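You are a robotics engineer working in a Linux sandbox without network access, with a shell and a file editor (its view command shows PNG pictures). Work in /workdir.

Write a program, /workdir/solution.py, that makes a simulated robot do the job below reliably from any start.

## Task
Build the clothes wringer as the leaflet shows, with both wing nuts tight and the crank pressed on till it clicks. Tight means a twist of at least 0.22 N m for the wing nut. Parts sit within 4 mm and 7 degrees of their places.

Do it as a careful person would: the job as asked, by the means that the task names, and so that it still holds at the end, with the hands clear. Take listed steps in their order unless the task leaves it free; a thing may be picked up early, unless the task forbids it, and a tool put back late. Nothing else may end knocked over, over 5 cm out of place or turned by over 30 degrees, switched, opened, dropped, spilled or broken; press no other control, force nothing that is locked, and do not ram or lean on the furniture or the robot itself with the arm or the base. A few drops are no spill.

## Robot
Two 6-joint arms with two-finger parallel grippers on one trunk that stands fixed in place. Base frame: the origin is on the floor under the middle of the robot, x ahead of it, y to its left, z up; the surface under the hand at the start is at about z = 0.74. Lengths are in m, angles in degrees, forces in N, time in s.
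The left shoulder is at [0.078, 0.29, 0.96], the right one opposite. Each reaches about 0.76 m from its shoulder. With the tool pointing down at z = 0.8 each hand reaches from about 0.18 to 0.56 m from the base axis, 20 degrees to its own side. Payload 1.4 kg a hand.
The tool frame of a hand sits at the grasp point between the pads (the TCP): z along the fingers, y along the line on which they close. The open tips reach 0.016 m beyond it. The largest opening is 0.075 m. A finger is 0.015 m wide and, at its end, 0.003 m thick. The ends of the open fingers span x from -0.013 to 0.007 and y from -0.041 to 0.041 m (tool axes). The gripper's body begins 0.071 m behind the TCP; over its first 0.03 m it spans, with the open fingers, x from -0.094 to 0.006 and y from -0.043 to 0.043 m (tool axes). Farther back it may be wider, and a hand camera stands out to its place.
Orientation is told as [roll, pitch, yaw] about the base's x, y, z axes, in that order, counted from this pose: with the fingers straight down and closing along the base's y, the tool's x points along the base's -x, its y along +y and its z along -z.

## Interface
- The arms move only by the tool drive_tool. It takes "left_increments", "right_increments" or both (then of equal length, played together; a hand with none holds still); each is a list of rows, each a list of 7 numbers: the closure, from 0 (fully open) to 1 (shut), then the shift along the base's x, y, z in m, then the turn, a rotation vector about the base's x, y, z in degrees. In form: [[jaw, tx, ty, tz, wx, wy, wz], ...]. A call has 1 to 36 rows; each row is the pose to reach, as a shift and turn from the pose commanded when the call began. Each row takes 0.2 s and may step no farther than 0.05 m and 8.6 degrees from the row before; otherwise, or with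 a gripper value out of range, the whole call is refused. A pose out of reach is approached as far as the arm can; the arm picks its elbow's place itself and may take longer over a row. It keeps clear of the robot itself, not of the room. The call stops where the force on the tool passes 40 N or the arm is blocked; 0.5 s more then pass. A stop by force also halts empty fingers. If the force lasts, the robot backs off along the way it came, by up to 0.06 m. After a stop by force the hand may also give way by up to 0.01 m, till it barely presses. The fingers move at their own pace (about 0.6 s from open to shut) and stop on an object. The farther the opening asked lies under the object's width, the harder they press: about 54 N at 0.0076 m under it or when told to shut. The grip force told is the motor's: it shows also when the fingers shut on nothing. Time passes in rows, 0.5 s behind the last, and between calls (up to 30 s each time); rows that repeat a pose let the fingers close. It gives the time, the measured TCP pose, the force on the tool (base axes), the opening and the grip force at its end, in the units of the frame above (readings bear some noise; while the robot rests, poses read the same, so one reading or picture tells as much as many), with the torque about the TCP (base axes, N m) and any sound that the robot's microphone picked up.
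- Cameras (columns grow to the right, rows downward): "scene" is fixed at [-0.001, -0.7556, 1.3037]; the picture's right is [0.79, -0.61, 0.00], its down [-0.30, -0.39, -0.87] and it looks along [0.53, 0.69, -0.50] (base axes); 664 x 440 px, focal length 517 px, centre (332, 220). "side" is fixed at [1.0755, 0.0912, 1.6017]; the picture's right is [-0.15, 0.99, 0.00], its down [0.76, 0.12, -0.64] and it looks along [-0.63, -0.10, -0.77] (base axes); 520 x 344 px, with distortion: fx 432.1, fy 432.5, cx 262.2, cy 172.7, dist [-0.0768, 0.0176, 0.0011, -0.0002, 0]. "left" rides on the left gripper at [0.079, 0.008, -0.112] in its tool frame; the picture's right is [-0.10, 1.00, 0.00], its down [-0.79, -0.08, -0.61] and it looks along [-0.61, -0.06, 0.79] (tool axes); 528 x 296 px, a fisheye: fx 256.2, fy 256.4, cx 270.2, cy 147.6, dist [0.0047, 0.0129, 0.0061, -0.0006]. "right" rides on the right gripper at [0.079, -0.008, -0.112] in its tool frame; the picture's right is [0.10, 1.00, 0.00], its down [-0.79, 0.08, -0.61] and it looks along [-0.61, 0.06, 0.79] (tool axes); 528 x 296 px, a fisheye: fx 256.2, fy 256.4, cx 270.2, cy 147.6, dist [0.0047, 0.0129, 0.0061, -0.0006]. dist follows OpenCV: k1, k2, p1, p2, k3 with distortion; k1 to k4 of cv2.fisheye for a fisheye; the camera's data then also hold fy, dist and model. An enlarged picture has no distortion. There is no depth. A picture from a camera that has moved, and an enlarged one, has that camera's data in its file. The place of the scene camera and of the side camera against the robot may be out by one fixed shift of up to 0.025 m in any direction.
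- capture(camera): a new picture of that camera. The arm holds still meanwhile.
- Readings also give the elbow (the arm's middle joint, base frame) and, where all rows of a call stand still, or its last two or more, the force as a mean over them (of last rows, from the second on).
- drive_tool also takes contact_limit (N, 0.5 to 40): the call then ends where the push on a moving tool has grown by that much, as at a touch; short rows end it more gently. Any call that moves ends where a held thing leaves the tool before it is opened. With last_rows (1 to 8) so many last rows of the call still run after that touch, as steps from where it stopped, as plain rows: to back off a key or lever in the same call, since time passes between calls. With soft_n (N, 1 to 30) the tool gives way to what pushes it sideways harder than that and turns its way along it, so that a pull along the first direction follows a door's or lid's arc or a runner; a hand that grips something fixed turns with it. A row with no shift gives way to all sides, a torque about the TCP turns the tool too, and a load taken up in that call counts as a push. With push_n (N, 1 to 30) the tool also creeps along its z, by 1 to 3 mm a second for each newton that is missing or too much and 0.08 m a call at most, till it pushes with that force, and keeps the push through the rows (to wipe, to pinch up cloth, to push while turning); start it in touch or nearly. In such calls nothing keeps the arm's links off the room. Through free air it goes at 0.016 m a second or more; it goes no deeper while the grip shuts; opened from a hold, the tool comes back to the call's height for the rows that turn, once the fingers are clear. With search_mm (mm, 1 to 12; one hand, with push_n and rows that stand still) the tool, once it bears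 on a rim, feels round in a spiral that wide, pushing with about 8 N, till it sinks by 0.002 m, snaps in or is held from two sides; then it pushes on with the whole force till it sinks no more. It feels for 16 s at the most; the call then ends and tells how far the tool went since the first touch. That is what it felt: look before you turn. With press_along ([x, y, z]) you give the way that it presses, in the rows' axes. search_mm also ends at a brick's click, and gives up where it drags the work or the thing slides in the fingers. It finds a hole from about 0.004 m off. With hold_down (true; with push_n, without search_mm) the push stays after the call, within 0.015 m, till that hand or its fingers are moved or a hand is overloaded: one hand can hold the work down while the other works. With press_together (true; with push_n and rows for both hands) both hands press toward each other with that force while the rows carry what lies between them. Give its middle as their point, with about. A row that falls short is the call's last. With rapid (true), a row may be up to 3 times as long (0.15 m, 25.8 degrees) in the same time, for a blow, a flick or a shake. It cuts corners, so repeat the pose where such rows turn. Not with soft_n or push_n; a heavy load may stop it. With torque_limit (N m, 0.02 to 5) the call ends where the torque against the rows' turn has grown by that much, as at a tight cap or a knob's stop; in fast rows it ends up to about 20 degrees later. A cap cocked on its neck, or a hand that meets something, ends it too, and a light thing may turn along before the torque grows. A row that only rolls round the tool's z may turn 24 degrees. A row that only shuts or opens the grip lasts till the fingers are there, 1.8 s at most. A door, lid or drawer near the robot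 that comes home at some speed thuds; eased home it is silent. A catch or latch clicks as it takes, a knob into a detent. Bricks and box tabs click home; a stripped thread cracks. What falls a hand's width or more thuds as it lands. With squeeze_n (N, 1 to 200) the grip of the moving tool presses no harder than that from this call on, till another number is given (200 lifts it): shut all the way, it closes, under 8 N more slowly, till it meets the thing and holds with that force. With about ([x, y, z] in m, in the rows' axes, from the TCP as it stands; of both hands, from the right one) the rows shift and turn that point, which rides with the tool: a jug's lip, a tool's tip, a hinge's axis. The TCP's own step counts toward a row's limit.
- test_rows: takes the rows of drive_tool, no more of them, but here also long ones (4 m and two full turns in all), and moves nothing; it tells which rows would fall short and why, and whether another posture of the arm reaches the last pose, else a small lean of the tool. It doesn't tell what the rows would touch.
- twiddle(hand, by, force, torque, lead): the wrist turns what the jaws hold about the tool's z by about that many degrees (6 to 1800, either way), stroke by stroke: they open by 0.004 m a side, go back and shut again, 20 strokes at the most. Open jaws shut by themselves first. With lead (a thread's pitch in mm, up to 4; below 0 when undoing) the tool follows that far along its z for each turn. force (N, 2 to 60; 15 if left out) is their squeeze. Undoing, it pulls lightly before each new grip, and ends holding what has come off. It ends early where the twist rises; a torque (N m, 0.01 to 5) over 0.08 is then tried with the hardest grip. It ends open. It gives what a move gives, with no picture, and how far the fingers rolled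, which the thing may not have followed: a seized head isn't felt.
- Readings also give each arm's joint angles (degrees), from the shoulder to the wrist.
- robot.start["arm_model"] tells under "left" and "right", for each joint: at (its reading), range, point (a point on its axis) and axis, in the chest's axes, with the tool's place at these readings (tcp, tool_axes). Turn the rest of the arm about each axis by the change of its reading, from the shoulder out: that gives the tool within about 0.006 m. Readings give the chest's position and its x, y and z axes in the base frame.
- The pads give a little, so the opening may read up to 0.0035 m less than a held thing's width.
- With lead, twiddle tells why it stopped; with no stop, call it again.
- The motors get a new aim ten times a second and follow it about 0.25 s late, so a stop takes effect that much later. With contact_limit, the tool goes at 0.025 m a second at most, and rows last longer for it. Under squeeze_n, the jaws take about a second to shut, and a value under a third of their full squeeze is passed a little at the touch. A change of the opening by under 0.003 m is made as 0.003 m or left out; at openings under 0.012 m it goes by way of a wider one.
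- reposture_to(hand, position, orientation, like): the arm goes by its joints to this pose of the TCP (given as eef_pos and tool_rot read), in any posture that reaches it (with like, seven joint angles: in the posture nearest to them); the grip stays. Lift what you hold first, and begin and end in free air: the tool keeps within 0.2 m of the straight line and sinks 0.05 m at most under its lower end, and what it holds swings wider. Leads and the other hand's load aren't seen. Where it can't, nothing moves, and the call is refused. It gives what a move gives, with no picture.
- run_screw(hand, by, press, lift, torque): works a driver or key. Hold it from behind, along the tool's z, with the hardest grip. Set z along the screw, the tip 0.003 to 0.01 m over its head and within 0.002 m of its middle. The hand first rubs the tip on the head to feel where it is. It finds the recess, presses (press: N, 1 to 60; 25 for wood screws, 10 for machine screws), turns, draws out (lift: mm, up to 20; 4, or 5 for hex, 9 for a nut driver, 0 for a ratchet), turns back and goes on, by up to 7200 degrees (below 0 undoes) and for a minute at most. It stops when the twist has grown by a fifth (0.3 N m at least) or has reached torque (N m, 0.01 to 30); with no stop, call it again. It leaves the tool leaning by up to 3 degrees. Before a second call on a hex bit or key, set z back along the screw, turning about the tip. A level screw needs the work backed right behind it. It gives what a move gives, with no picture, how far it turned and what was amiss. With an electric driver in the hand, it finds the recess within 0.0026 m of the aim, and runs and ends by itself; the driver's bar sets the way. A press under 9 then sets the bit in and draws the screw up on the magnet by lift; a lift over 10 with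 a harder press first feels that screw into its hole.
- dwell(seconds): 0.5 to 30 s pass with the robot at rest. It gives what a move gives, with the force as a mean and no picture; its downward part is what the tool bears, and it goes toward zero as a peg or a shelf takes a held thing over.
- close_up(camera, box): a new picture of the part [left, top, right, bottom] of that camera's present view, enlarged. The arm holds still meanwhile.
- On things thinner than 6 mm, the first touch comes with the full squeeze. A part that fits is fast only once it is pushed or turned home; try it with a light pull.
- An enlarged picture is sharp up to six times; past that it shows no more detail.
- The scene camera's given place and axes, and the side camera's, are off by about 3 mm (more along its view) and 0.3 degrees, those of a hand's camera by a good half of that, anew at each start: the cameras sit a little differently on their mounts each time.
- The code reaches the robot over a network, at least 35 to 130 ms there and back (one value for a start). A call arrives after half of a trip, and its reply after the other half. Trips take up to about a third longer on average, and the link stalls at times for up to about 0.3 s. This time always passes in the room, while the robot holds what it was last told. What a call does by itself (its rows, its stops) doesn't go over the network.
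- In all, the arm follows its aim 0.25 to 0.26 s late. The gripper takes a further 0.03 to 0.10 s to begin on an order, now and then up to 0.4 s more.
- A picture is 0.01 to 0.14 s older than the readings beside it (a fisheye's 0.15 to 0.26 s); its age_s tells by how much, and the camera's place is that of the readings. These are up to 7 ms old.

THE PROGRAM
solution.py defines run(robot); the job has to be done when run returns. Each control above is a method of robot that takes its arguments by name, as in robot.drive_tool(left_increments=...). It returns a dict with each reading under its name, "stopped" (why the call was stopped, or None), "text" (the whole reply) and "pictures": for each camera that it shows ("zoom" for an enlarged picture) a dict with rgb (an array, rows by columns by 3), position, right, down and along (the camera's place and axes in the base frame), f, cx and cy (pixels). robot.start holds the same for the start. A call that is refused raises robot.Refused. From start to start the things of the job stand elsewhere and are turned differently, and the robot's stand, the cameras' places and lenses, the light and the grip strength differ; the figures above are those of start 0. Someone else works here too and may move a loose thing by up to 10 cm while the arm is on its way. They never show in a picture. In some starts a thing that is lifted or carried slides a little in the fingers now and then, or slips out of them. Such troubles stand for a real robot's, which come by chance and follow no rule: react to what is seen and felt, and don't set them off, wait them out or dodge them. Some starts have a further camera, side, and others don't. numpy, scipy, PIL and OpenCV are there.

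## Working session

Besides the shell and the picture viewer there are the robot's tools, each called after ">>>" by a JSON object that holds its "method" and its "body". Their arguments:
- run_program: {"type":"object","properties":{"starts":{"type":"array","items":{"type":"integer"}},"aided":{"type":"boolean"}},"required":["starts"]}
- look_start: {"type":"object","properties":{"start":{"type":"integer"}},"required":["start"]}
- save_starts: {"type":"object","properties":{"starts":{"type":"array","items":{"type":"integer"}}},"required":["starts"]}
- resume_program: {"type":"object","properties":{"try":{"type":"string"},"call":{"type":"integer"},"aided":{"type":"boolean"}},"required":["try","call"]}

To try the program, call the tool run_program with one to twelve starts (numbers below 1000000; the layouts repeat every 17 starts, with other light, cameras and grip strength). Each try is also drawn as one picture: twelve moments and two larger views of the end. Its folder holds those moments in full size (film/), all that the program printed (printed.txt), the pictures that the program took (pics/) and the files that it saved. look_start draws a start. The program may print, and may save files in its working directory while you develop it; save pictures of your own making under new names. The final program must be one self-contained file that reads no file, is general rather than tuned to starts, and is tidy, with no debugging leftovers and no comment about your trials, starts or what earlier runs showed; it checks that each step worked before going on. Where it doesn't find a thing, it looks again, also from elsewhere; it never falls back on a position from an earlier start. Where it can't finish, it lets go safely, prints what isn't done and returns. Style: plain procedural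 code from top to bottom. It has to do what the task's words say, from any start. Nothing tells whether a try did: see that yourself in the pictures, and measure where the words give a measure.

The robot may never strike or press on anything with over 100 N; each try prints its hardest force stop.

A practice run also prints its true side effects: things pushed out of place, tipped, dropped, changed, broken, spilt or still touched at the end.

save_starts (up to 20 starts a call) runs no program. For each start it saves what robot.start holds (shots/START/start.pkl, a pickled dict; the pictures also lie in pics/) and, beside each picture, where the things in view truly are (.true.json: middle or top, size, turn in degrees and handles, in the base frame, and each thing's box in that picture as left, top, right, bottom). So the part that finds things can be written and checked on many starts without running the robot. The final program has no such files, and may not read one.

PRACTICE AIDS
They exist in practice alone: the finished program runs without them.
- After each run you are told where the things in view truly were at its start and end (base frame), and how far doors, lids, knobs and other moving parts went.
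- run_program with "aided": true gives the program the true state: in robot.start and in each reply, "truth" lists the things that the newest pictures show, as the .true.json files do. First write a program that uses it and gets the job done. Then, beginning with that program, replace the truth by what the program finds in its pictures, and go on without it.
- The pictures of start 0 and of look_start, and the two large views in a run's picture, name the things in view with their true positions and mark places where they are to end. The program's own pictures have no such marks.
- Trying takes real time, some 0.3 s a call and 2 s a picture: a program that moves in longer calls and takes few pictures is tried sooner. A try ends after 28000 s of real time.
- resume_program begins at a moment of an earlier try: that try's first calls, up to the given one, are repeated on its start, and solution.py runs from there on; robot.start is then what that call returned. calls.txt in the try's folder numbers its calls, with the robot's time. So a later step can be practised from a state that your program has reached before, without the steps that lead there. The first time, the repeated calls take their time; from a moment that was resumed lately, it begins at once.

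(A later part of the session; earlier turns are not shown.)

```bash
cd /workdir && cat src/50_motion.py; sed -n 95,140p src/20_models.py
```

```text
# ---------------------------------------------------------------- moving

def follow_play(arm, commands):
    """Keeps track of the side of its play on which each joint will lie after these commands."""
    motor = arm.joints
    for joints in joints_for(arm, np.array(commands)) - arm.sag:
        step = motor.clip(joints - LAG - 0.1, joints + LAG + 0.1) - motor
        motor, arm.play = motor + step, (arm.play + step / PLAY).clip(-1, 1)


def yielding(arm, joints, points, force):
    """By how many degrees the soft joints give way, in each of many postures, when a point of the hand pushes with a force."""
    links = link_poses(arm, joints)
    links[6] = links[6] @ pose(-TCP_ASIDE * X)
    torques = [(link[:, :3, :3] @ axis * np.cross(points - link[:, :3, 3], force)).sum(1) for link, axis in zip(links[1:], AXES)]
    return np.transpose(torques) / STIFFNESS


def braced(arm, commands):
    """The commands, changed by as much as the joints give way under the load that the hand bears or is to exert."""
    tools = np.array(commands)
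    joints = joints_for(arm, tools)
    loads = [(apply(thing.pose, thing.model.centre), thing.borne * Z) for thing in held_by(arm)]
    loads += [(0 * Z, HAND_WEIGHT * Z)] + arm.thrusts
    joints = joints + sum(yielding(arm, joints, apply(tools, point[None])[:, 0], force) for point, force in loads)
    return list(tool_at(arm, joints.clip(JOINT_LOW - 1, JOINT_HIGH + 1)))


def drive(arm, commands, pace=0.04, **options):
    """Leads the arm through commanded poses, at most pace (m) a row. Returns why it was stopped, if it was."""
    follow_play(arm, commands)
    path, corners = [], braced(arm, commands)
    for start, end in zip([arm.sent] + corners, corners):
        length, angle = gap(start, end)
        count = int(max(length / pace, angle / min(7.5, 400 * pace))) + 1
        path += [blend(start, end, step / count) for step in range(1, count + 1)]
    while path:
        count = next((n for n, place in enumerate(path) if n == 36 or gap(place, arm.sent)[1] > 95), len(path))
        closure = float(np.clip(1 - arm.opening / OPENING, 0, 1))
        rows = [[closure, *np.concatenate(difference(place, arm.sent)).tolist()] for place in path[:count]]
        reply = cell.robot.drive_tool(**{arm.name + '_increments': rows}, **options)
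        take_readings(reply)
        if reply['stopped']:
            for either in cell.arms:
                either.command, either.sent, either.thrusts = either.reading, either.reading, []
            return reply['stopped']
        if 'out of reach' in reply['text']:
            arm.command = tool_at(arm, arm.joints + arm.sag)
            arm.sent = braced(arm, [arm.command])[0]
            return 'a pose was out of reach'
        arm.sent, path = path[count - 1], path[count:]
    arm.command = commands[-1]
    return None


def drive_freely(arm, commands, pace=0.04):
    stopped = drive(arm, commands, pace)
    if stopped:
        raise RuntimeError(f'the {arm.name} arm was stopped: {stopped}')


def set_jaws(arm, opening, **options):
    arm.opening = min(opening, OPENING)
    drive(arm, [arm.command], **options)


def joint_line(start, end, step=5):
    return np.linspace(start, end, int(np.abs(end - start).max() / step) + 2)[1:]


def leading(arm, postures):
    """Commands that lead each joint by its sag and by the lag that its friction gives, and the joints' last ways."""
    ways = np.zeros(6)
    last, commands = arm.joints, []
    lead = joints_for(arm, arm.command) - arm.joints
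    for joints in postures:
        moving = np.abs(joints - last) > 0.15
        ways, last = np.where(moving, np.sign(joints - last), ways), np.where(moving, joints, last)
        commands.append(tool_at(arm, joints + np.where(ways == 0, lead, arm.sag + ways * LAG)))
    return commands, ways


def learn_sag(arm, missed):
    """Takes over most of what the joints missed, but little of a miss so wide that something must have been in the way."""
    arm.sag = arm.sag + 0.7 * missed / max(1, gap(tool_at(arm, arm.joints + missed), arm.reading)[0] / 0.008, np.abs(missed).max() / 5)


def limit_sag(arm):
    """A large sag only holds for the posture in which it was learnt."""
    arm.sag = arm.sag / max(1, np.abs(arm.sag).max())


def follow(arm, postures, pace=0.04):
    """Moves through joint postures in free air."""
    commands, ways = leading(arm, postures)
    drive_freely(arm, commands + commands[-1:], pace)
    if gap(arm.reading, tool_at(arm, postures[-1]))[0] > 0.02:
        relax(arm)
        raise RuntimeError(f'the {arm.name} arm fell short of its goal')
    learn_sag(arm, np.abs(ways) * (postures[-1] - arm.joints))


def glide(arm, *targets, pace=0.02):
    """Moves the tool along straight lines through true poses."""
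    start, postures = arm.reading, []
    for target in targets:
        end = reading_for(arm, target)
        length, angle = gap(start, end)
        count = int(max(length / pace, angle / 6)) + 1
        postures += [joints_for(arm, blend(start, end, step / count)) for step in range(1, count + 1)]
        start = end
    follow(arm, postures, 1.5 * pace)


def work(arm, targets, pace=0.04, **options):
    """Moves the tool through true poses while it is in touch with something. Returns why it was stopped, if it was."""
    return drive(arm, leading(arm, [joints_for(arm, reading_for(arm, target)) for target in targets])[0], pace, **options)


def relax(arm):
    """Takes the push off the tool where it stands."""
    arm.thrusts = []
    limit_sag(arm)
    drive(arm, [tool_at(arm, (arm.joints + arm.sag).clip(JOINT_LOW, JOINT_HIGH))] * 2, 0.01)


def settle(arm, target, way=-Z, run_up=0.014):
    """Brings the tool to a true pose with a slow run-up along the way.

    The joints stick, slip and have play. They only come to rest alike if they always arrive from the same side.
    """
    wanted = reading_for(arm, target)
    run = joints_for(arm, wanted) - joints_for(arm, shifted(wanted, -run_up * way))
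    ways = np.where(np.abs(run) > 0.1, np.sign(run), (1, 1, 1, 1, -1, -1))
    play, arm.play = arm.play, ways
    joints = joints_for(arm, reading_for(arm, target))
    arm.play = play
    run = ways * np.maximum(np.abs(run), 2 * PLAY + 0.25)
    aim = joints + arm.sag + ways * LAG
    start = aim - run - 2 * ways * LAG
    drive_freely(arm, [tool_at(arm, posture) for posture in (start, start, *(aim - share * run for share in (0.7, 0.45, 0.25, 0.1, 0, 0)))])
    learn_sag(arm, joints - arm.joints)


def surroundings(arm, but=()):
    """The bodies that the arm must keep clear of."""
    things = [thing for thing in cell.things if thing.holder is not arm and not any(thing is other for other in but)]
    return bodies_of(things) + cell.fixtures + arm_bodies(other_arm(arm))


def height_of(movers, places):
    """The height of the movers' lowest corner at each place."""
    corners = np.vstack([apply(offset, model.corners) for model, offset in movers])
    return (places[:, 2, :3] @ corners.T).min(1) + places[:, 2, 3]


def room_over_stand(links):
    """The forearm's clearance from the robot's own platform, whose model is drawn a little large."""
    return clearance([(FOREARM, np.eye(4))], links[3], [(STAND, np.eye(4))], 0.02) + 5 * MM


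def room_along(arm, postures, width=None):
    """The clearance of the arm, with what it holds, at each of the postures. The robot keeps a wrist well off the other forearm."""
    links = link_poses(arm, np.array(postures))
    tools = true_pose(arm, links[6])
    movers = gripper(arm.width if width is None else width) + [(thing.model, thing.pose) for thing in held_by(arm)]
    obstacles, other = surroundings(arm), arm_bodies(other_arm(arm))
    cap, berth = 0.025, 0.015
    return np.minimum.reduce([clearance(movers, tools, obstacles, cap), height_of(movers, tools) - cell.table - 8 * MM,
                              clearance([(WRIST, np.eye(4))], links[4], obstacles, cap),
                              clearance([(WRIST, np.eye(4))], links[4], other[5:], cap + berth) - berth,
                              clearance([(FOREARM, np.eye(4))], links[3], other, cap),
                              room_over_stand(links)])


def wind_out(arm, reading):
    """Postures that lead from a pose toward the open space before the robot, each step to where there is most room."""
    steps, run = 0.016 * unit(np.delete(block(*[(-1, 0, 1)] * 3), 13, axis=0)), []
    way = unit((0.27, reading[1, 3] / 2 + 0.1 * arm.side, 1.1) - reading[:3, 3])
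    for _ in range(20):
        postures = joints_for(arm, shifted(reading, steps))
        merits = 10 * np.log(room_along(arm, postures).clip(0, 0.02) + 2 * MM) + leeway(postures).clip(None, 3) + 250 * steps @ way
        reading = shifted(reading, steps[merits.argmax()])
        run.append(postures[merits.argmax()])
    return np.array(run)


def ways_off(arm, reading, winding):
    """Runs of postures that lead from a pose into more open space: straight, upward after a step aside, or winding."""
    back = -reading[:3, 2]
    homeward = unit((arm.foot - reading[:3, 3]) * (1, 1, 0))
    shifts = (0.04 * Z, 0.05 * back, 0.1 * Z, 0.07 * (Z + homeward), 0.11 * back, 0.18 * Z, 0.05 * Z - 0.12 * X,
              0.1 * Z - 0.18 * X, 0.15 * Z + 0.1 * homeward, 0.25 * Z + 0.1 * homeward, 0.12 * Z + 0.2 * homeward)
    paths = [np.outer((0.25, 0.5, 0.75, 1), shift) for shift in shifts]
    paths += [step + np.outer((0, 0.05, 0.1, 0.15), Z) for step in (0.03 * X, -0.03 * X, 0.04 * back)]
    runs = [joints_for(arm, shifted(reading, path)) for path in paths]
    if winding:
        wound = wind_out(arm, reading)
        runs += [wound[:count] for count in (4, 8, 14, 20)]
    return [[]] + [list(run) for run in runs if leeway(run).min() > -3]


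def route(arm, goal, worst=150):
    """The joint postures of a short and roomy way to a true pose, or None if all ways are worse than allowed."""
    start, end = arm.joints, joints_for(arm, reading_for(arm, goal))
    if leeway(end) < -4:
        return None
    ends = tool_at(arm, np.array([start, end]))
    tight = room_along(arm, [start, end])
    marks = np.array([(0, 0, 0), (0.05, 0, -0.06), (-0.05, 0.04, -0.06)])

    def lines(corners):
        return np.vstack([joint_line(a, b, 2.0) for a, b in zip(corners, corners[1:])])

    def length(corners):
        return np.abs(np.diff(corners, axis=0)[:, :4]).max(1).sum()

    def narrowness(corners, every=1):
        """A cost for passing near things, other than by leaving or entering the two ends."""
        if len(corners) == 1:
            return 0.0
        postures = lines(corners)[::-every]
        away = np.linalg.norm(apply(tool_at(arm, postures), marks)[:, None] - apply(ends, marks), axis=3).max(2)
        room = room_along(arm, postures)
        least = room[room < (np.minimum(tight, 0.012) - 2.5 * MM + np.maximum(0.12 * away, 0.3 * away - 0.006)).min(1)].min(initial=0.02)
        return 1 / max(least + 2 * MM, 1e-9) - 1 / 0.022

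    outs = [(run, narrowness(run)) for run in ([start] + run for run in ways_off(arm, ends[0], worst > 200))]
    ins = [(run, narrowness(run)) for run in (run[::-1] + [end] for run in ways_off(arm, ends[1], worst > 200))]
    plans = []
    for out, leaving in outs:
        for into, entering in ins:
            middle = (out[-1] + into[0]) / 2
            raised = np.r_[middle[0], -15, 80, 85, middle[4:]]
            for via in ([], [(middle + raised) / 2], [raised]):
                plans.append((length(out + via + into) + leaving + entering + 10 * len(via), out, via, into))
    best, limit = None, length([start, end]) + worst
    for cost, out, via, into in sorted(plans, key=lambda plan: plan[0]):
        crossing = [out[-1], *via, into[0]]
        if cost < limit and cost + narrowness(crossing, 6) < limit and cost + narrowness(crossing) < limit:
            best, limit = out + via + into, cost + narrowness(crossing)
    return None if best is None else lines(best)


def travel(arm, goal, postures=None):
    """Moves along a route, the slower the less room it has."""
    for worst in (90, 1500):
        postures = route(arm, goal, worst) if postures is None else postures
    if postures is None:
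        raise RuntimeError(f'no clear way for the {arm.name} arm')
    limit_sag(arm)
    postures = np.vstack([arm.joints, postures])
    points = tool_at(arm, postures)
    steps = np.array([max(length / 0.035, angle / 6.5) for length, angle in map(gap, points, points[1:])])
    room = minimum_filter1d(room_along(arm, postures), 4)[1:]
    times = np.r_[0, np.cumsum(steps / np.interp(room, (0.003, 0.012, 0.024), (0.16, 0.33, 1)))]
    moments = np.linspace(0, times[-1], int(times[-1]) + 2)[1:]
    follow(arm, np.column_stack([np.interp(moments, times, column) for column in postures.T]), 0.048)


def rest_pose(arm):
    return tool_pose((0.27, 0.42 * arm.side, 1.05), 20, 25 * arm.side)


def park(arm):
    """Brings the arm to its rest, and before it the other one if that is in the way."""
    if gap(true_pose(arm), rest_pose(arm))[0] > 0.04:
        postures = route(arm, rest_pose(arm), 120)
        postures = route(arm, rest_pose(arm), 300) if postures is None else postures
        if postures is None and gap(true_pose(other_arm(arm)), rest_pose(other_arm(arm)))[0] > 0.04:
            travel(other_arm(arm), rest_pose(other_arm(arm)))
        travel(arm, rest_pose(arm), postures)
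    return make_model(shapes + [lathe([(0, 7.8), (11, 7.8)], sides=24)], 0.7, [lathe([(-0.05, 3.3), (11.05, 3.3)], sides=16)])


def crank_model():
    """Origin at the bottom of the socket, which opens toward +y; the arm hangs along -z."""
    plate = prism(rounded((-10.5, 10.5), (-61.5, 10.5), 5.2), -5.7, 0, axis=1)
    hub = lathe([(0, 10.7), (18.3, 10.7)], axis=1)
    handle = lathe([(-5.7, 6.3), (-15.9, 10.6), (-55.6, 10.6), (-61.5, 8)], (0, -54.5), axis=1)
    return make_model([plate, hub, handle], 1.0, [lathe([(18.2, 6.2), (18.3, 6.2)], axis=1)])


def finger_model(side):
    """In tool axes, with the pad's face at y = 0."""
    sections = [(16, 6.5, -0.3, 0, 1.9), (4, 6.8, -10.6, 0, 4.3), (-10, 7.2, -23.7, 0.6, 6.3),
                (-25, 7.6, -37, 1.4, 11.1), (-40, 8, -48.2, 2.2, 17.2), (-52, 8.4, -69.1, 2.8, 22.1),
                (-62, 8.6, -93.7, 3.3, 22.5), (-71, 8.6, -93.7, 3.3, 22.5)]
    rings = [block((front, back), (side * inner, side * outer), (z,)) for z, front, back, inner, outer in sections]
    return make_model([np.vstack(pair) for pair in zip(rings, rings[1:])], 1.2)


def hand_model():
    """The gripper behind its fingers, in tool axes."""
    return make_model([block((-92, 7), (-44, 44), (-88, -65)), lathe([(-195, 30), (-88, 30)], (-44, 0), sides=10),
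                       block((-100, -70), (-17, 17), (-122, -88))], 2.5)


def camera_model():
    """A hand's camera on its stalk, in tool axes."""
    return make_model([block((-16, 70), (-12, 12), (-126, -114)),
                       prism([(63, -121), (83, -105.5), (98, -125), (78, -140.5)], -21, 21, axis=1)], 2.5)


def stand_model():
    """The robot's platform, its mast and the feet of its arms in the base frame, with the berth that the arms give them."""
    feet = [lathe([(865, 62), (1030, 58)], (65, y), sides=8) for y in (300, -300)]
    return make_model([block((-100, 168), (-470, 470), (770, 865)), block((-100, 10), (-50, 50), (865, 1500)), *feet], 8)


FRAME = frame_model()
FINGERS = {side: finger_model(side) for side in (1, -1)}
HAND = hand_model()
CAMERA = camera_model()
STAND = stand_model()
WRIST = make_model([block((-40, 38), (-38, 38), (-38, 110)), block((-104, -40), (-36, 36), (25, 112))], 5)
FOREARM = make_model([block((-85, 42), (-42, 42), (-35, 225))], 6)
LEAFLET = make_model([prism([(115, 0), (265, 290), (400, 290), (400, 0)], -290, 290, axis=1)], 12)
```

```bash
cd /workdir && sed -n 15,236p runs/053_start86/out.txt | grep -v " fit " | cut -c1-140 | sed -E 's/ +/ /g'; sed -n 222,236p runs/053_start86/out.txt | grep " fit " | cut -c1-120; for f in runs/05[23]_*/out.txt runs/049_*/out.txt; do grep -m1 -B2 "CK drip" $f | grep -E "sits|ended" | sed -E 's/^\[([0-9]+) [0-9]+s\]/\1/; s/ +/ /g' | tr '\n' ' '; echo $f; done
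```

```text
[35 54s] TAKE r drip pan [ 2.2 -239. 13.6] w1 tilt20 yaw-0 [ 49.6 -40. 16. ]
[43 95s] took 2.5 [ 0. 1.3 -0.3] [-0.1 0. 0. ]
[45 97s] INSERT r drip pan [ 0. 0. 12.5] h1 tilt21 yaw91
[49 109s] M r L23 [-0.2 -1.4 38.8] [1.2 1.4 0.1] v [1.2 1.5] F [-4. -2. -1.]
[50 118s] post l True [-250. 118.6 314.5]
[51 118s] M l L23 [-0. -0.9 39.3] [ 1. 0.7 -0. ] v [0.4 0.5] F [-3. -2. -2.]
[52 118s] M l L23 [-0. -0.8 39.5] [ 0.9 0.5 -0.1] v [0.3 0.4] F [-3. -2. -2.]
[53 122s] settle r [-1.8 0.4 0.9] [-0.3 0.2 0.1]
[55 122s] M rl L9 [-1.3 1.5 22.8] [-0.3 0.1 0.1] v [0.3 0.4] F [ 0. -1. -0.]
[58 125s] M rl L1 [ 0.7 3.8 18.8] [ 0. -0.3 0.2] v [0.3 0.4] F [ 1. -1. 1.]
[61 128s] M rl L1 [ 1.7 5.9 18.6] [ 0.2 -0.7 0.2] v [0.3 0.3] F [-2. -2. 3.]
[64 134s] settle r [1.3 0.9 4.7] [ 0.3 -0.1 -0.1]
[66 134s] M rl L9 [ 1.6 2.9 25.4] [ 0.3 -0.3 -0.1] v [0.3 0.5] F [ 0. 0. -0.]
[67 138s] settle r [-0.2 -0.6 -0.4] [-0.3 -0.1 -0.1]
[69 138s] M rl L9 [-0.6 -0.2 21.5] [-0.3 -0.2 -0.2] v [0.3 0.4] F [ 0. -0. -1.]
[72 141s] M rl L1 [ 0.9 1.2 18. ] [-0.1 -0.7 -0.2] v [0.3 0.3] F [-3. -2. 0.]
[75 144s] M rl L1 [ 2.3 2. 17.6] [-0.1 -1.2 -0.2] v [0.3 0.3] F [-1. -1. 2.]
[78 156s] post l True [-323.9 163.8 203.5]
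[79 156s] M l L10 [ 1.2 0.8 21.3] [-0.4 -0.9 0.3] v [0.4 0.5] F [-0. -0. -3.]
[80 156s] M l L10 [ 1.6 1.2 22.3] [-0.3 -1. 0.3] v [0.4 0.5] F [-0. -0. -3.]
[81 160s] settle r [1.9 1.5 7. ] [ 0.5 -0.4 0.3]
[83 160s] M rl L9 [ 2.1 0.9 27.4] [ 0.5 -0.4 0.2] v [0.3 0.3] F [ 1. -0. -0.]
[84 164s] settle r [ 0.6 -0.9 1.3] [ 0.1 -0. 0.1]
[86 164s] M rl L9 [-0. -1. 22.8] [ 0.1 -0.1 -0. ] v [0.3 0.3] F [-0. -1. 1.]
[89 167s] M rl L1 [-0.9 -1.1 18.2] [-0.2 -0.2 0. ] v [0.3 0.3] F [-0. 0. 1.]
[92 170s] M rl L1 [ 2.7 1.6 17.3] [ 0. -1.2 0.1] v [0.3 0.3] F [-2. -1. 1.]
[95 176s] settle r [0.3 0.2 4.7] [ 0.1 -0.4 -0. ]
[97 176s] M rl L9 [ 0.3 0.6 26.3] [-0.4 -0.5 -0.1] v [0.3 0.4] F [ 2. -0. -1.]
[100 180s] M rl L1 [ 2.7 3.3 17.7] [-0.1 -1.2 -0.1] v [0.3 0.3] F [1. 1. 1.]
[103 182s] M rl L1 [ 2.5 3.1 17.1] [-0.2 -1.3 -0.2] v [0.3 0.3] F [-0. -1. 2.]
[106 195s] post l True [-206.1 276.5 208.5]
[107 195s] M l L12 [ 3.1 3.4 25.3] [-0.4 -0.5 0. ] v [0.5 0.5] F [ 1. 1. -4.]
[108 195s] M l L12 [ 3.2 3.8 25.3] [-0.5 -0.5 0. ] v [0.4 0.4] F [ 1. 1. -4.]
[109 198s] settle r [1.1 1.2 6.6] [ 0.3 -0.4 0. ]
[111 198s] M rl L9 [ 1.2 1.4 27.9] [ 0.1 -0.5 -0.2] v [0.4 0.4] F [ 1. -0. -1.]
[114 202s] M rl L1 [ 2.4 2.8 17.9] [ 0.1 -0.9 -0.2] v [0.4 0.4] F [-0. 0. -0.]
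[117 205s] M rl L1 [ 2.3 2.5 18. ] [-0.3 -1.6 0.1] v [0.5 0.5] F [-1. 0. 1.]
drip pan: the drip pan does not go in
[119 209s] RECOVER
[124 214s] INSERT r drip pan [ 0. 0. 12.5] h1 tilt20 yaw90
[128 219s] M r L23 [ 0.9 0.3 38.2] [0.4 0.6 0.1] v [0.7 0.9] F [ 1. 0. -1.]
[129 229s] post l True [-251.3 208.8 94.5]
[130 229s] M l L23 [ 0.6 0.6 37.5] [-0.1 0.2 0.1] v [0.5 0.5] F [-2. -1. -1.]
[131 229s] M l L23 [ 0.5 0.3 37.4] [-0.2 0. 0.1] v [0.4 0.4] F [-2. -1. -1.]
[132 233s] settle r [-0.3 -0.1 2.9] [ 0.1 -0. 0. ]
[134 233s] M rl L9 [-0.1 0.2 23.6] [ 0.1 -0.2 -0.1] v [0.4 0.4] F [ 1. 1. -0.]
[137 237s] M rl L1 [ 1.3 1.7 16.4] [ 0.2 -0.8 0. ] v [0.4 0.4] F [-3. -1. -0.]
[140 240s] M rl L1 [ 2.1 2.4 16.3] [ 0.2 -1.1 -0. ] v [0.4 0.4] F [ 0. -0. -0.]
[143 246s] settle r [1.2 0.7 7. ] [ 0.3 -0.3 -0.3]
[145 246s] M rl L9 [ 1. 0.3 28.4] [ 0.5 -0.1 -0.4] v [0.5 0.5] F [ 1. -0. -2.]
[148 250s] M rl L1 [ 3.4 1.5 16.3] [ 0.2 -1.1 -0.5] v [0.4 0.4] F [2. 1. 2.]
[151 252s] M rl L1 [ 3.6 2.4 15.6] [ 0.2 -1.5 -0.5] v [0.4 0.4] F [2. 0. 3.]
[154 262s] post l True [-253.7 206.4 82.5]
[155 262s] M l L10 [ 3.3 0.8 22.5] [-0.1 -0.6 -0.2] v [0.5 0.5] F [-0. -1. -3.]
[156 262s] M l L10 [ 3.3 1. 22.4] [-0.1 -0.5 -0.2] v [0.4 0.5] F [-0. -1. -3.]
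[157 266s] settle r [-0.6 -0.1 0.4] [ 0. -0.3 0.1]
[159 266s] M rl L9 [ 0.1 0.7 21.5] [ 0.1 -0.2 0.4] v [0.4 0.4] F [ 2. 2. -1.]
[162 270s] M rl L1 [ 0.4 0.7 17.2] [ 0.2 -0.6 0.4] v [0.4 0.4] F [-2. -3. -1.]
[165 272s] M rl L1 [ 0.8 0.9 16.7] [ 0.1 -0.6 0.3] v [0.4 0.4] F [-4. -2. -0.]
[169 278s] M rl L0 [ 4. 2.7 15.3] [ 0.1 -0. 0.5] v [0.4 0.4] F 
[169 278s] sits False [[3.2, 2.2, 2.9], [4.8, 2.3, 2.6]]
[172 294s] post l True [-308.5 3.2 162.8]
[174 294s] M l L0 [ 1.1 -0.6 14.7] [-0.3 -2.3 0.2] v [0.9 1. ] F 
[174 294s] sits True [[0.9, -0.7, -0.3], [1.4, -0.7, 0.8]]
[174 294s] ended at [ 1.1 -0.6 14.7] [ 3.53 -0.52 -179.81]
[174 294s] == CK drip pan wall 1053 cpu 166
[168 278s]  fit r frame 0.68 n65 x2 e16 [-0.   1.2 -0.2] [0.1 0.5 0.5]
[168 278s]  fit r drip pan 0.75 n204 x9 e64 [3.5 2.  2.5] [0.9 0.5 0.6]
[169 278s]  fit l frame 0.79 n116 x0 e43 [0.1 0.1 0.2] [ 0.1  0.1 -0. ]
[169 278s]  fit l drip pan 0.78 n147 x17 e47 [2.  3.6 2.8] [-1.  -1.  -0.1]
[173 294s]  fit l frame 0.78 n97 x1 e35 [-1.3  0.8  0.2] [ 0.2 -0.2 -0. ]
[174 294s]  fit l frame 0.77 n83 x1 e29 [-0.4  0.2 -0.1] [ 0.1 -0.1 -0.1]
[174 294s]  fit l drip pan 0.87 n168 x6 e74 [ 0.2 -0.6  2.9] [-0.3 -2.5  0.2]
68 sits True [[0.0, 1.0, 0.2], [-0.4, 1.0, -1.6]] 68 ended at [-0.2 0.9 11.5] [ 0.48 -0.85 179.87] runs/052_start102/out.txt
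70 sits True [[-1.1, 0.7, 0.1], [-2.6, 0.7, -0.4]] 70 ended at [-1.8 0.3 12.2] [ 0.27 -0.23 179.54] runs/052_start71/out.txt
85 sits True [[0.6, -0.4, 0.4], [1.0, -0.4, -0.9]] 85 ended at [ 0.8 -0.3 12.3] [ 0.14 0.59 -179.88] runs/052_start74/out.txt
65 sits True [[-1.1, 0.8, -0.4], [-1.8, 0.8, 1.3]] 65 ended at [-1.5 0.6 12.8] [ 0.23 0.8 179.79] runs/052_start75/out.txt
90 sits True [[-1.2, 0.8, -0.3], [-1.5, 0.8, 0.6]] 90 ended at [-1.3 0.7 12.7] [ -0.09 0.42 179.94] runs/052_start79/out.txt
75 sits True [[-1.6, 0.6, -0.0], [0.0, 0.6, -1.2]] 75 ended at [-0.8 1. 12. ] [ 0.28 0.56 -179.5 ] runs/052_start80/out.txt
123 sits True [[1.5, 1.2, -1.2], [-0.1, 1.2, 0.4]] 123 ended at [ 0.7 0.7 12.1] [-0.49 -0.05 -0.49] runs/052_start83/out.txt
87 sits True [[2.8, 0.2, 0.2], [-0.9, 0.3, 0.5]] 87 ended at [ 0.9 -0.7 14.5] [ -3.06 0.19 178.87] runs/052_start85/out.txt
65 sits True [[-0.7, 0.0, -0.1], [-1.4, 0.0, 2.2]] 65 ended at [-1.1 -0.2 13. ] [ 1.12 1.1 179.77] runs/052_start88/out.txt
125 sits True [[-0.1, -0.5, 1.0], [1.1, -0.5, -0.4]] 125 ended at [ 0.5 -0.2 12.9] [ 0.42 -0.15 0.38] runs/052_start91/out.txt
61 sits True [[-1.0, 0.1, -0.0], [-1.6, 0.1, 1.6]] 61 ended at [-1.3 -0.1 12.8] [ 0.89 0.74 179.81] runs/052_start92/out.txt
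96 sits True [[-2.3, 1.4, 0.6], [-0.5, 1.4, 1.1]] 96 ended at [-1.4 1.9 13.2] [ -0.22 -0.25 -179.46] runs/052_start96/out.txt
72 sits True [[0.0, 0.6, -2.2], [-1.6, 0.6, 0.6]] 72 ended at [-0.8 0.2 11.5] [ 0.28 1.32 179.52] runs/053_start101/out.txt
68 sits True [[-0.8, 0.2, -0.2], [-1.9, 0.2, 2.3]] 68 ended at [-1.3 -0.1 13. ] [ 0.88 1.16 179.67] runs/053_start105/out.txt
62 sits True [[-0.3, -1.8, 0.2], [0.2, -1.8, -0.9]] 62 ended at [-0.1 -1.7 11.5] [ -1.15 0.51 -179.84] runs/053_start107/out.txt
62 sits True [[0.1, 1.5, 1.3], [-0.7, 1.6, 0.4]] 62 ended at [-0.3 1.3 12.5] [ 1.57 -0.44 179.76] runs/053_start109/out.txt
65 sits True [[-0.0, 0.4, 0.6], [0.7, 0.4, 0.9]] 65 ended at [ 0.3 0.6 13.1] [ -0.23 -0.15 -179.8 ] runs/053_start111/out.txt
66 sits True [[-0.2, 0.9, -0.3], [-1.5, 0.9, 2.3]] 66 ended at [-0.9 0.6 13.4] [ 0.13 1.24 179.6 ] runs/053_start119/out.txt
174 sits True [[0.9, -0.7, -0.3], [1.4, -0.7, 0.8]] 174 ended at [ 1.1 -0.6 14.7] [ 3.53 -0.52 -179.81] runs/053_start86/out.txt
64 sits True [[-0.2, 1.0, -0.1], [-1.5, 1.1, -0.1]] 64 ended at [-0.9 0.7 12.3] [ 0.08 0. 179.61] runs/053_start87/out.txt
64 sits True [[-1.2, -0.5, 1.4], [1.0, -0.5, 2.0]] 64 ended at [-0.1 0.1 13.9] [ -0.52 -0.28 -179.34] runs/053_start89/out.txt
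88 sits True [[-0.0, 1.8, 0.7], [-0.6, 1.8, 2.1]] 88 ended at [-0.3 1.6 13.5] [ 0.67 0.65 179.84] runs/053_start93/out.txt
64 sits True [[1.3, -0.9, -0.1], [0.1, -0.9, 0.3]] 64 ended at [ 0.7 -1.2 12.8] [ -0.36 0.22 179.66] runs/053_start97/out.txt
76 sits True [[-1.3, 0.3, -0.3], [-0.6, 0.3, -0.0]] 76 ended at [-1. 0.5 11.7] [ -1.1 -0.14 -179.77] runs/053_start98/out.txt
61 sits True [[-0.9, -0.5, 0.4], [0.4, -0.5, 1.9]] 61 ended at [-0.3 -0.1 13.3] [ -0.54 -0.72 -179.6 ] runs/049_start61/out.txt
64 sits True [[-0.5, 0.2, 0.9], [0.0, 0.2, -1.0]] 64 ended at [-0.3 0.3 12.2] [ -0.43 0.9 -179.83] runs/049_start63/out.txt
63 sits True [[-0.0, -0.7, 1.5], [-0.8, -0.7, 1.0]] 63 ended at [-0.4 -1. 13.7] [ 0.15 0.14 -0.24] runs/049_start66/out.txt
73 sits True [[-0.2, -0.6, 1.4], [0.9, -0.6, -1.1]] 73 ended at [ 0.3 -0.3 12.2] [ -0.82 1.18 -179.65] runs/049_start69/out.txt
60 sits True [[-1.4, 0.6, 0.9], [-1.3, 0.6, -0.8]] 60 ended at [-1.4 0.6 12.3] [ -0.47 0.78 -179.95] runs/049_start70/out.txt
68 sits True [[-1.6, 0.1, -0.1], [-1.6, 0.1, 1.6]] 68 ended at [-1.6 0.1 13.3] [ 0.11 -0.83 -180. ] runs/049_start72/out.txt
63 sits True [[-1.5, 0.1, 1.5], [-0.9, 0.1, 0.0]] 63 ended at [-1.2 0.2 13.3] [ -0.03 0.72 -179.81] runs/049_start76/out.txt
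62 sits True [[1.3, -0.1, -0.4], [2.4, -0.1, -0.4]] 62 ended at [ 1.8 0.1 12.3] [ 0.31 -0.04 -179.68] runs/049_start81/out.txt
63 sits True [[-1.0, -0.6, 0.8], [0.5, -0.6, 0.4]] 63 ended at [-0.3 -0.2 13.1] [ 0.12 -0.01 0.44] runs/049_start82/out.txt
72 sits True [[-0.4, -1.2, -0.1], [-1.0, -1.2, -0.4]] 72 ended at [-0.7 -1.3 12.4] [ -0.24 -0.16 179.82] runs/049_start84/out.txt
73 sits True [[-0.9, -1.5, 0.1], [1.4, -1.4, 0.2]] 73 ended at [ 0.2 -0.8 12. ] [ -1.13 -0.07 -179.29] runs/049_start90/out.txt
69 sits True [[0.8, -0.0, -0.7], [1.0, -0.0, -2.0]] 69 ended at [ 0.9 0. 11.2] [ 0.13 0.62 -179.93] runs/049_start94/out.txt
```

```bash
cd /workdir && grep -n "def pan_model" -A16 src/20_models.py; grep -n "def frame_model" -A28 src/20_models.py; python3 dev/ov.py 053_start86 3 0.66 164-174
```

```text
57:def pan_model():
58-    """Origin under the middle, the length along y. It is so shiny that only the edges of its rim and its floor show."""
59-    ring = rounded((-50, 50), (-100, 100), 8)
60-    inner = ring * (49.2 / 50, 99.2 / 100)
61-    walls = [prism([ring[k - 1], ring[k], inner[k], inner[k - 1]], 1, 22) for k in range(len(ring))]
62-    return make_model(walls + [prism(ring, 0, 1)], 2.5, [prism(rounded((-48, 48), (-98, 98), 5), 3, 3.1)], above=20)
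63-
64-
65-def spring_model(spin):
66-    """Origin under the middle, the axis along z. Its edges are those of the wire; a core hides the far side."""
67-    def normal(turns, around):
68-        angle = 2 * np.pi * turns + np.radians(spin)
69-        return np.column_stack([np.cos(angle) * np.cos(around), np.sin(angle) * np.cos(around), np.sin(around)])
70-
71-    def surface(turns, around):
72-        height = np.interp(turns, (0, 0.72, 6.28, 7), (1.1, 1.2, 29.4, 29.5))
73-        return MM * (7.1 * normal(turns, 0 * around) + np.outer(height, Z) + 1.2 * normal(turns, around))
13:def frame_model():
14-    """Origin under the middle of the base, x away from the robot, the rollers along y."""
15-    shapes = [block((-74.2, 74.2), (-149.5, 149.5), (1, 11.6))]
16-    for side in (1, -1):
17-        cheek = (side * 117.2, side * 134.7)
18-        shapes.append(prism([(-65.5, 11.6), (65.5, 11.6), (27.4, 69.3), (-27.4, 69.3)], *cheek, axis=1))
19-        shapes.append(block((side * 53, side * 56), (-60.5, 60.5), (11.6, 15.6)))
20-        shapes.append(block((-29, 29), (side * 103, side * 106), (11.6, 15.6)))
21-        for way in (1, -1):
22-            shapes.append(block((way * 14.35, way * 27), cheek, (69.3, 184.7)))
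23-            shapes.append(prism([(way * 27, 66.3), (way * 27, 96.9), (way * 74.8, 96.9), (way * 74.8, 89.3)], *cheek, axis=1))
24-            shapes.append(lathe([(96.9, 2.9), (108.5, 2.9), (111.5, 1.8)], (way * 56.5, side * 126), sides=14))
25-            stud = [(184.7, 2.9), (205, 2.9), (205.8, 2.3)] if side != way else [(184.7, 2.9), (193.3, 2.9), (196.3, 1.8)]
26-            shapes.append(lathe(stud, (way * 20.7, side * 126), sides=14))
27-    return make_model(shapes)
28-
29-
30-def bearing_model(height, groove_above, groove_below, extra=()):
31-    """Origin under the middle, the shaft's grooves along y."""
32-    arc = np.linspace(0, np.pi, 9)
33-    xs, cuts = np.r_[-12.1, -6.8 * np.cos(arc), 12.1], np.r_[0, 6.8 * np.sin(arc), 0]
34-    shapes = [prism([(xs[k], z) for k in (n, n + 1) for z in (groove_below * cuts[k], height - groove_above * cuts[k])],
35-                    -13.5, 13.5, axis=1) for n in range(len(xs) - 1)]
36-    shapes += [block((a * 12.1, a * 18.9), (b * 9.8, b * 13.5), (0, height)) for a in (1, -1) for b in (1, -1)]
37-    return make_model(shapes + list(extra), 1.0)
38-
39-
40-def roller_model(with_crank_end):
41-    """Origin in the middle, the axis along y, the crank's end at -y."""
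```

View /workdir/v/s.png

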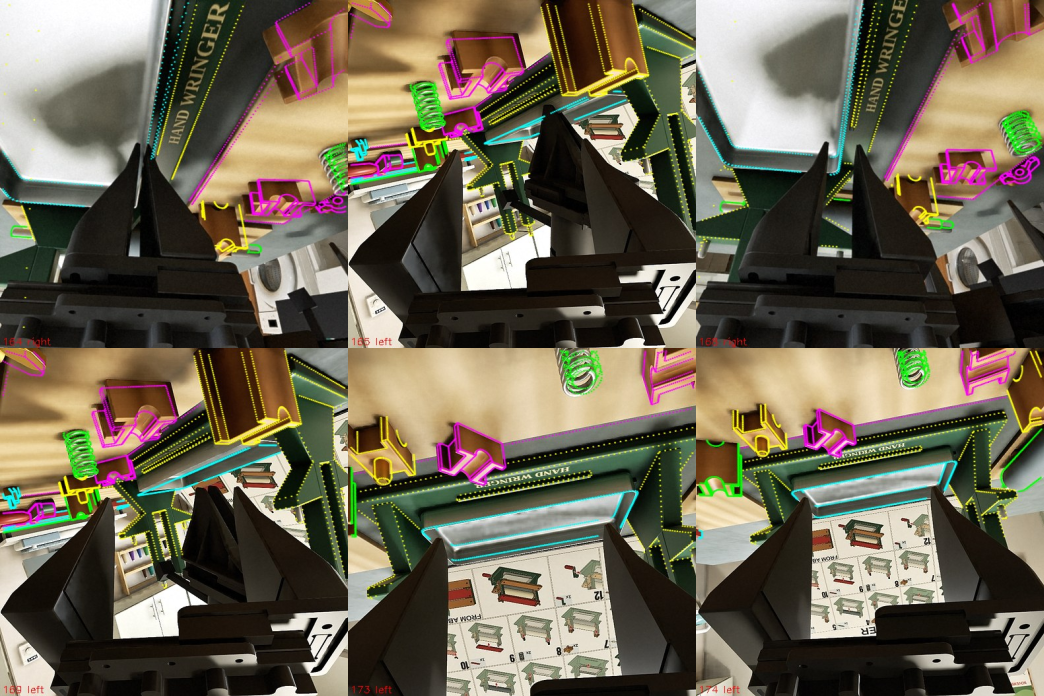

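```bash
cd /workdir && for r in 052_start85 052_start83 052_start91 052_start96 053_start93; do echo "== $r"; awk '/CK drip/{exit} /TAKE . drip/{p=1} p' runs/$r/out.txt | grep -E "INSERT|TAKE|L1 |L0 |L9 |^drip|sits" | sed -E 's/^\[([0-9]+) [0-9]+s\]/\1/; s/ +/ /g; s/\[ /[/g; s/ v \[.*\] F/ F/' | cut -c1-100 | head -24; done
```

```text
== 052_start85
35 TAKE r drip pan [-2.1 -239.3 20.3] w1 tilt49 yaw-0 [49.6 -60. 16. ]
46 INSERT r drip pan [0. 0. 12.5] h1 tilt50 yaw90
55 M rl L9 [-3.2 -1. 18.9] [-0.4 0.5 0.2] F [-3. -2. -1.]
58 M rl L9 [-0.3 -0.4 21.9] [0. 0.3 -0. ] F [-2. -1. -0.]
61 M rl L1 [-1.9 -0.8 14.1] [-0.2 0.7 -0.1] F [-3. -2. 1.]
66 M rl L9 [0.1 0.6 26.7] [0. -0. 0.] F [0. 0. -1.]
69 M rl L1 [0.9 1.7 15.8] [0.2 -0.3 -0. ] F [-0. -0. -1.]
72 M rl L1 [2.4 2.7 15. ] [0.4 -0.8 0.1] F [-2. -0. 0.]
80 M rl L9 [1.3 -0.6 24.3] [0.1 -0.3 -0.1] F [-1. -0. -1.]
83 M rl L1 [1.5 -0.5 15.4] [0.3 -0.6 -0.2] F [-0. -1. 0.]
87 M rl L0 [0.9 -0.7 14.5] [-0.1 -2. -1.1] F 
87 sits True [[2.8, 0.2, 0.2], [-0.9, 0.3, 0.5]]
== 052_start83
35 TAKE r drip pan [-2. -242.6 17.2] w1 tilt1 yaw-97 [-49.6 0. 16. ]
46 INSERT r drip pan [0. 0. 12.5] h1 tilt1 yaw-56
55 M rl L9 [3.4 0.6 24.1] [0.1 -0.6 -0. ] F [-0. 1. -1.]
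58 M rl L9 [0.1 -1.9 22.6] [0.1 -0. 0. ] F [0. 1. -0.]
61 M rl L9 [-0.4 -1.7 20.7] [-0.1 0.2 0. ] F [1. 0. -1.]
64 M rl L1 [-0. -1.4 19.5] [-0.1 -0.1 -0. ] F [-0. -1. 2.]
67 M rl L1 [-0.3 -1.8 18.7] [-0.2 -0.1 0.1] F [-1. -0. 4.]
72 M rl L9 [-1.4 2.5 22.9] [-0.2 -0. -0.5] F [-1. -0. -0.]
75 M rl L9 [-1.8 0.1 23.4] [0.2 0.2 0.1] F [-1. -1. -1.]
78 M rl L9 [1.9 0.4 23.6] [0.2 -0.3 -0.1] F [-1. 1. 0.]
81 M rl L9 [-0. 0.5 22.7] [-0.3 -0.4 0.1] F [-1. -1. 1.]
84 M rl L1 [0. 0.5 20. ] [-0.5 -0.5 0.3] F [-2. 0. 4.]
87 M rl L1 [3.3 -2.9 19.5] [-1.4 -1.3 0.9] F [-2. 0. 5.]
95 M rl L9 [0.9 0.1 25.1] [0.2 -0.3 0. ] F [0. -0. -0.]
98 M rl L1 [4.4 1.4 19.6] [0.3 -1.1 0. ] F [0. -0. 2.]
101 M rl L1 [4.5 1.6 18.8] [0.3 -1.3 0.1] F [-2. -0. 4.]
106 M rl L9 [-0.2 -2.3 23.9] [0.1 -0.5 -0. ] F [0. -1. -1.]
109 M rl L9 [-0.2 0.3 23.1] [-0.2 -0.1 0.1] F [0. 0. -1.]
112 M rl L1 [-1.1 0.5 15.9] [-0.2 -0. 0.2] F [0. -0. 2.]
115 M rl L1 [-1.1 1. 15.3] [-0.1 -0.1 0.2] F [-1. -0. 3.]
119 M rl L0 [-0.4 1.3 13.8] [-0.7 0.4 -0.7] F 
119 sits False [[0.7, 1.8, 0.5], [-1.4, 1.9, 2.8]]
123 M l L0 [0.7 0.7 12.1] [-0.5 -0. -0.5] F 
123 sits True [[1.5, 1.2, -1.2], [-0.1, 1.2, 0.4]]
== 052_start91
59 TAKE r drip pan [-2.9 -235.9 17.6] w1 tilt40 yaw1 [-49.6 -60. 16. ]
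69 INSERT r drip pan [0. 0. 12.5] h1 tilt38 yaw81
drip pan: the right arm was stopped: stopped in row 5 (right hand): the held thing left the tool; th
drip pan: the drip pan has slipped out of the fingers
82 TAKE r drip pan [28.1 -248.1 9.9] w1 tilt20 yaw2 [-49.6 -40. 16. ]
93 INSERT r drip pan [0. 0. 12.5] h1 tilt20 yaw90
102 M rl L9 [0.5 -3.3 17.4] [-2.5 -0.1 -0.2] F [2. -1. -1.]
105 M rl L9 [0. 1.3 22.1] [0.3 -0.2 0.2] F [0. -0. -0.]
108 M rl L1 [0.4 1.6 17.7] [0.3 -0.3 0.3] F [0. -0. 2.]
111 M rl L1 [0.1 2.3 17. ] [0.6 -0.4 0.3] F [-1. -1. 3.]
115 M rl L9 [0.1 -1.4 23.3] [0.4 -0.6 0. ] F [0. -1. -0.]
118 M rl L1 [-0. 0. 15.9] [0.3 -0.5 0.1] F [-0. -1. 1.]
121 M rl L1 [0.1 -0.1 13.8] [0.2 -0.5 0.1] F [0. -0. 2.]
125 M rl L0 [0.5 -0.2 12.9] [0.4 -0.1 0.4] F 
125 sits True [[-0.1, -0.5, 1.0], [1.1, -0.5, -0.4]]
== 052_start96
35 TAKE r drip pan [-0.2 -238.5 17.4] w1 tilt10 yaw-0 [49.6 60. 16. ]
45 INSERT r drip pan [0. 0. 12.5] h1 tilt14 yaw53
53 M rl L9 [1.8 -2.2 31.5] [-0.2 -10.4 -0.1] F [-1. -1. -0.]
56 M rl L9 [-0.9 -1.6 29.4] [0. -9.5 -0.1] F [0. -0. -0.]
59 M rl L1 [1.3 -0.4 24.1] [0.2 -9.9 0. ] F [1. 0. -0.]
62 M rl L1 [2.4 0.2 23.1] [0.3 -10.1 0.1] F [0. -0. 0.]
66 M rl L9 [-0.3 0.1 32.8] [0.2 -10.1 0.5] F [0. 0. -0.]
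69 M rl L1 [1.8 1.3 24.7] [0.3 -10.6 0.7] F [-0. -1. -1.]
72 M rl L1 [2.7 2. 23.1] [0.4 -10.8 0.7] F [1. -0. -0.]
79 M rl L9 [-4.3 0.9 30.4] [0.1 -9.4 0.4] F [-0. 0. -1.]
82 M rl L9 [-0. 0.9 31.8] [0.4 -10.2 0.2] F [-1. -0. -1.]
85 M rl L1 [1.1 1.5 23.4] [0.4 -10.2 0.2] F [1. -0. -1.]
89 M rl L9 [-1.3 0.2 33. ] [-0.1 -10.2 -0.1] F [-1. -1. -0.]
92 M rl L1 [-0.5 1. 22.4] [-0.1 -10.1 -0.1] F [-0. -1. -0.]
96 M rl L0 [-1.4 1.9 13.2] [-0.2 0.1 0.5] F 
96 sits True [[-2.3, 1.4, 0.6], [-0.5, 1.4, 1.1]]
== 053_start93
35 TAKE r drip pan [1.4 -246.4 19.7] w1 tilt30 yaw-2 [49.6 60. 16. ]
49 TAKE r drip pan [0.6 -244.5 20.3] w1 tilt49 yaw-3 [-49.6 -60. 16. ]
60 INSERT r drip pan [0. 0. 12.5] h1 tilt56 yaw66
69 M rl L9 [-6.1 -2.7 44.7] [-0.6 -29.8 -0.4] F [-3. -2. -0.]
72 M rl L9 [-8. -0.7 44.3] [-0.2 -29.5 0.2] F [-1. -0. -1.]
75 M rl L9 [-5. 0.6 48.4] [-0.2 -30.5 -0. ] F [1. -1. -0.]
78 M rl L9 [-7.4 0.4 45.8] [0.1 -29.7 -0.1] F [1. 0. -1.]
81 M rl L1 [-7.3 1. 41.6] [0.2 -30. -0.1] F [1. 0. -1.]
84 M rl L1 [-7. 1.4 39.9] [0.2 -30. -0.1] F [1. 1. 1.]
88 M rl L0 [-0.3 1.6 13.5] [-0.4 0.4 -0.2] F 
88 sits True [[-0.0, 1.8, 0.7], [-0.6, 1.8, 2.1]]
```

```bash
cd /workdir && for r in 053_start86 053_start98 053_start119 053_start87 053_start105 053_start107 053_start109 053_start93 053_start89 053_start111 053_start101; do echo "== $r"; grep -E "TOUCH r|push r|^crank" runs/$r/out.txt | sed -E 's/^\[([0-9]+) [0-9]+s\]//; s/ +/ /g; s/\[ /[/g; s/push r //; s/\.0 \[/[/; s/\] \[.*//' | tr '\n' '|' | cut -c1-520; echo; done
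```

```text
== 053_start86
 TOUCH r tilt70 yaw80 [-0.1 -179.5 89.8]| 3[-0.9 -177.1 91.2| 6[-1.8 -174.2 91.3| 9[-2.1 -173. 91.6| 12[-1.2 -169.7 101.2| 15[-1. -166.9 102.4| 18[-1. -166.9 102.4|crank: the crank did not click| TOUCH r tilt75 yaw80 [0.2 -177.4 89.8]| 3[0. -175.4 90.1| 6[-0.3 -174.1 90.1| 9[-1. -173. 90.9| 12[-2. -171.7 90.7| 15[-2.2 -170.3 91. | 18[-2.7 -168.3 91.3|

== 053_start98
 TOUCH r tilt70 yaw80 [0.6 -177.7 90.9]| 3[-0.6 -176.1 91.2| 6[-2.3 -174.7 92.3| 9[-1. -173.8 92. | 12[-0.9 -173. 92. | 15[-0.3 -172.2 92.6| 18[1.5 -167.2 106. | 21[1.5 -167.2 106. |crank: the crank did not click| TOUCH r tilt70 yaw80 [0. -176.4 90. ]| 3[1. -175.7 90.7| 6[-0. -174.9 92. | 9[-0.1 -174.2 91.9| 12[0.4 -173.3 92.2| 15[0.8 -172.3 91.3| 18[-0.3 -170.8 91.3|

== 053_start119
 TOUCH r tilt65 yaw85 [-1.1 -178.9 89.6]| 3[-2.1 -176.3 89.7| 6[-2.9 -175.1 91.6| 9[-2.2 -173.9 90.8| 12[-2.8 -173.2 90. | 15[-4.1 -171.2 91.6|

== 053_start87
 TOUCH r tilt90 yaw64 [-2.8 -179.6 91.1]| 3[-3.6 -176.5 92.1| 6[-4.2 -175. 91.7| 9[-4.9 -173.8 91.7| 12[-5.2 -172.5 91.9| 15[-5.5 -170.6 92. | 18[-6.3 -167. 92.4|

== 053_start105
 TOUCH r tilt60 yaw74 [-2.7 -181.3 88.2]| 3[-3.6 -177.1 89. | 6[-3.9 -175.7 89.1| 9[-2.8 -174.7 89.9| 12[-5.3 -173.1 91.9| 15[-4.9 -171.2 93.2|

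== 053_start107
 TOUCH r tilt70 yaw91 [1.4 -178. 91.1]| 3[1.1 -175.8 91.5| 6[0.4 -175.2 91.8| 9[-0.5 -174.4 92.4| 12[-0.1 -173.5 91.9| 15[-1.2 -173. 92.6| 18[-1.7 -171.1 92.2|

== 053_start109
 TOUCH r tilt54 yaw69 [1.8 -184.5 82.4]| 3[0.1 -177. 84.2| 6[-0.2 -175.6 87.8| 9[-0.7 -174.3 89.6| 12[0.7 -173. 90.4| 15[-0.2 -170.8 91.6|

== 053_start93
 TOUCH r tilt85 yaw74 [-0.7 -178.5 87.6]| 3[-1.3 -175.7 87.8| 6[-2. -174.4 88.2| 9[-2.3 -173.5 88.6| 12[-2.7 -172.2 88.7| 15[-3.9 -169.5 88.8| 18[-5.2 -165.8 89.2|

== 053_start89
 TOUCH r tilt70 yaw76 [1.1 -178.7 87.6]| 3[-0. -176.3 89.7| 6[-0.2 -174.6 90.3| 9[0.1 -173.5 91.3| 12[0.1 -172.4 91.7| 15[-1. -171. 92.2| 18[-0.1 -169.4 90.7|

== 053_start111
 TOUCH r tilt75 yaw84 [0.6 -177.4 88.8]| 3[-0.8 -174.6 89.3| 6[-1.3 -173.9 89.2| 9[-1.4 -172.7 88.9| 12[-1.7 -171.4 89.1| 15[-2.1 -170. 89. | 18[-2.1 -168.6 88.8| 21[-2.6 -167.1 89.4|

== 053_start101
 TOUCH r tilt80 yaw75 [-2.2 -179.1 88.6]| 3[-3. -176.9 88.6| 6[-3.5 -176. 88.9| 9[-3.8 -174.9 89.2| 12[-4.2 -173.9 89.5| 15[-4.8 -172.9 89.4| 18[-5.2 -170.8 90.1|
```

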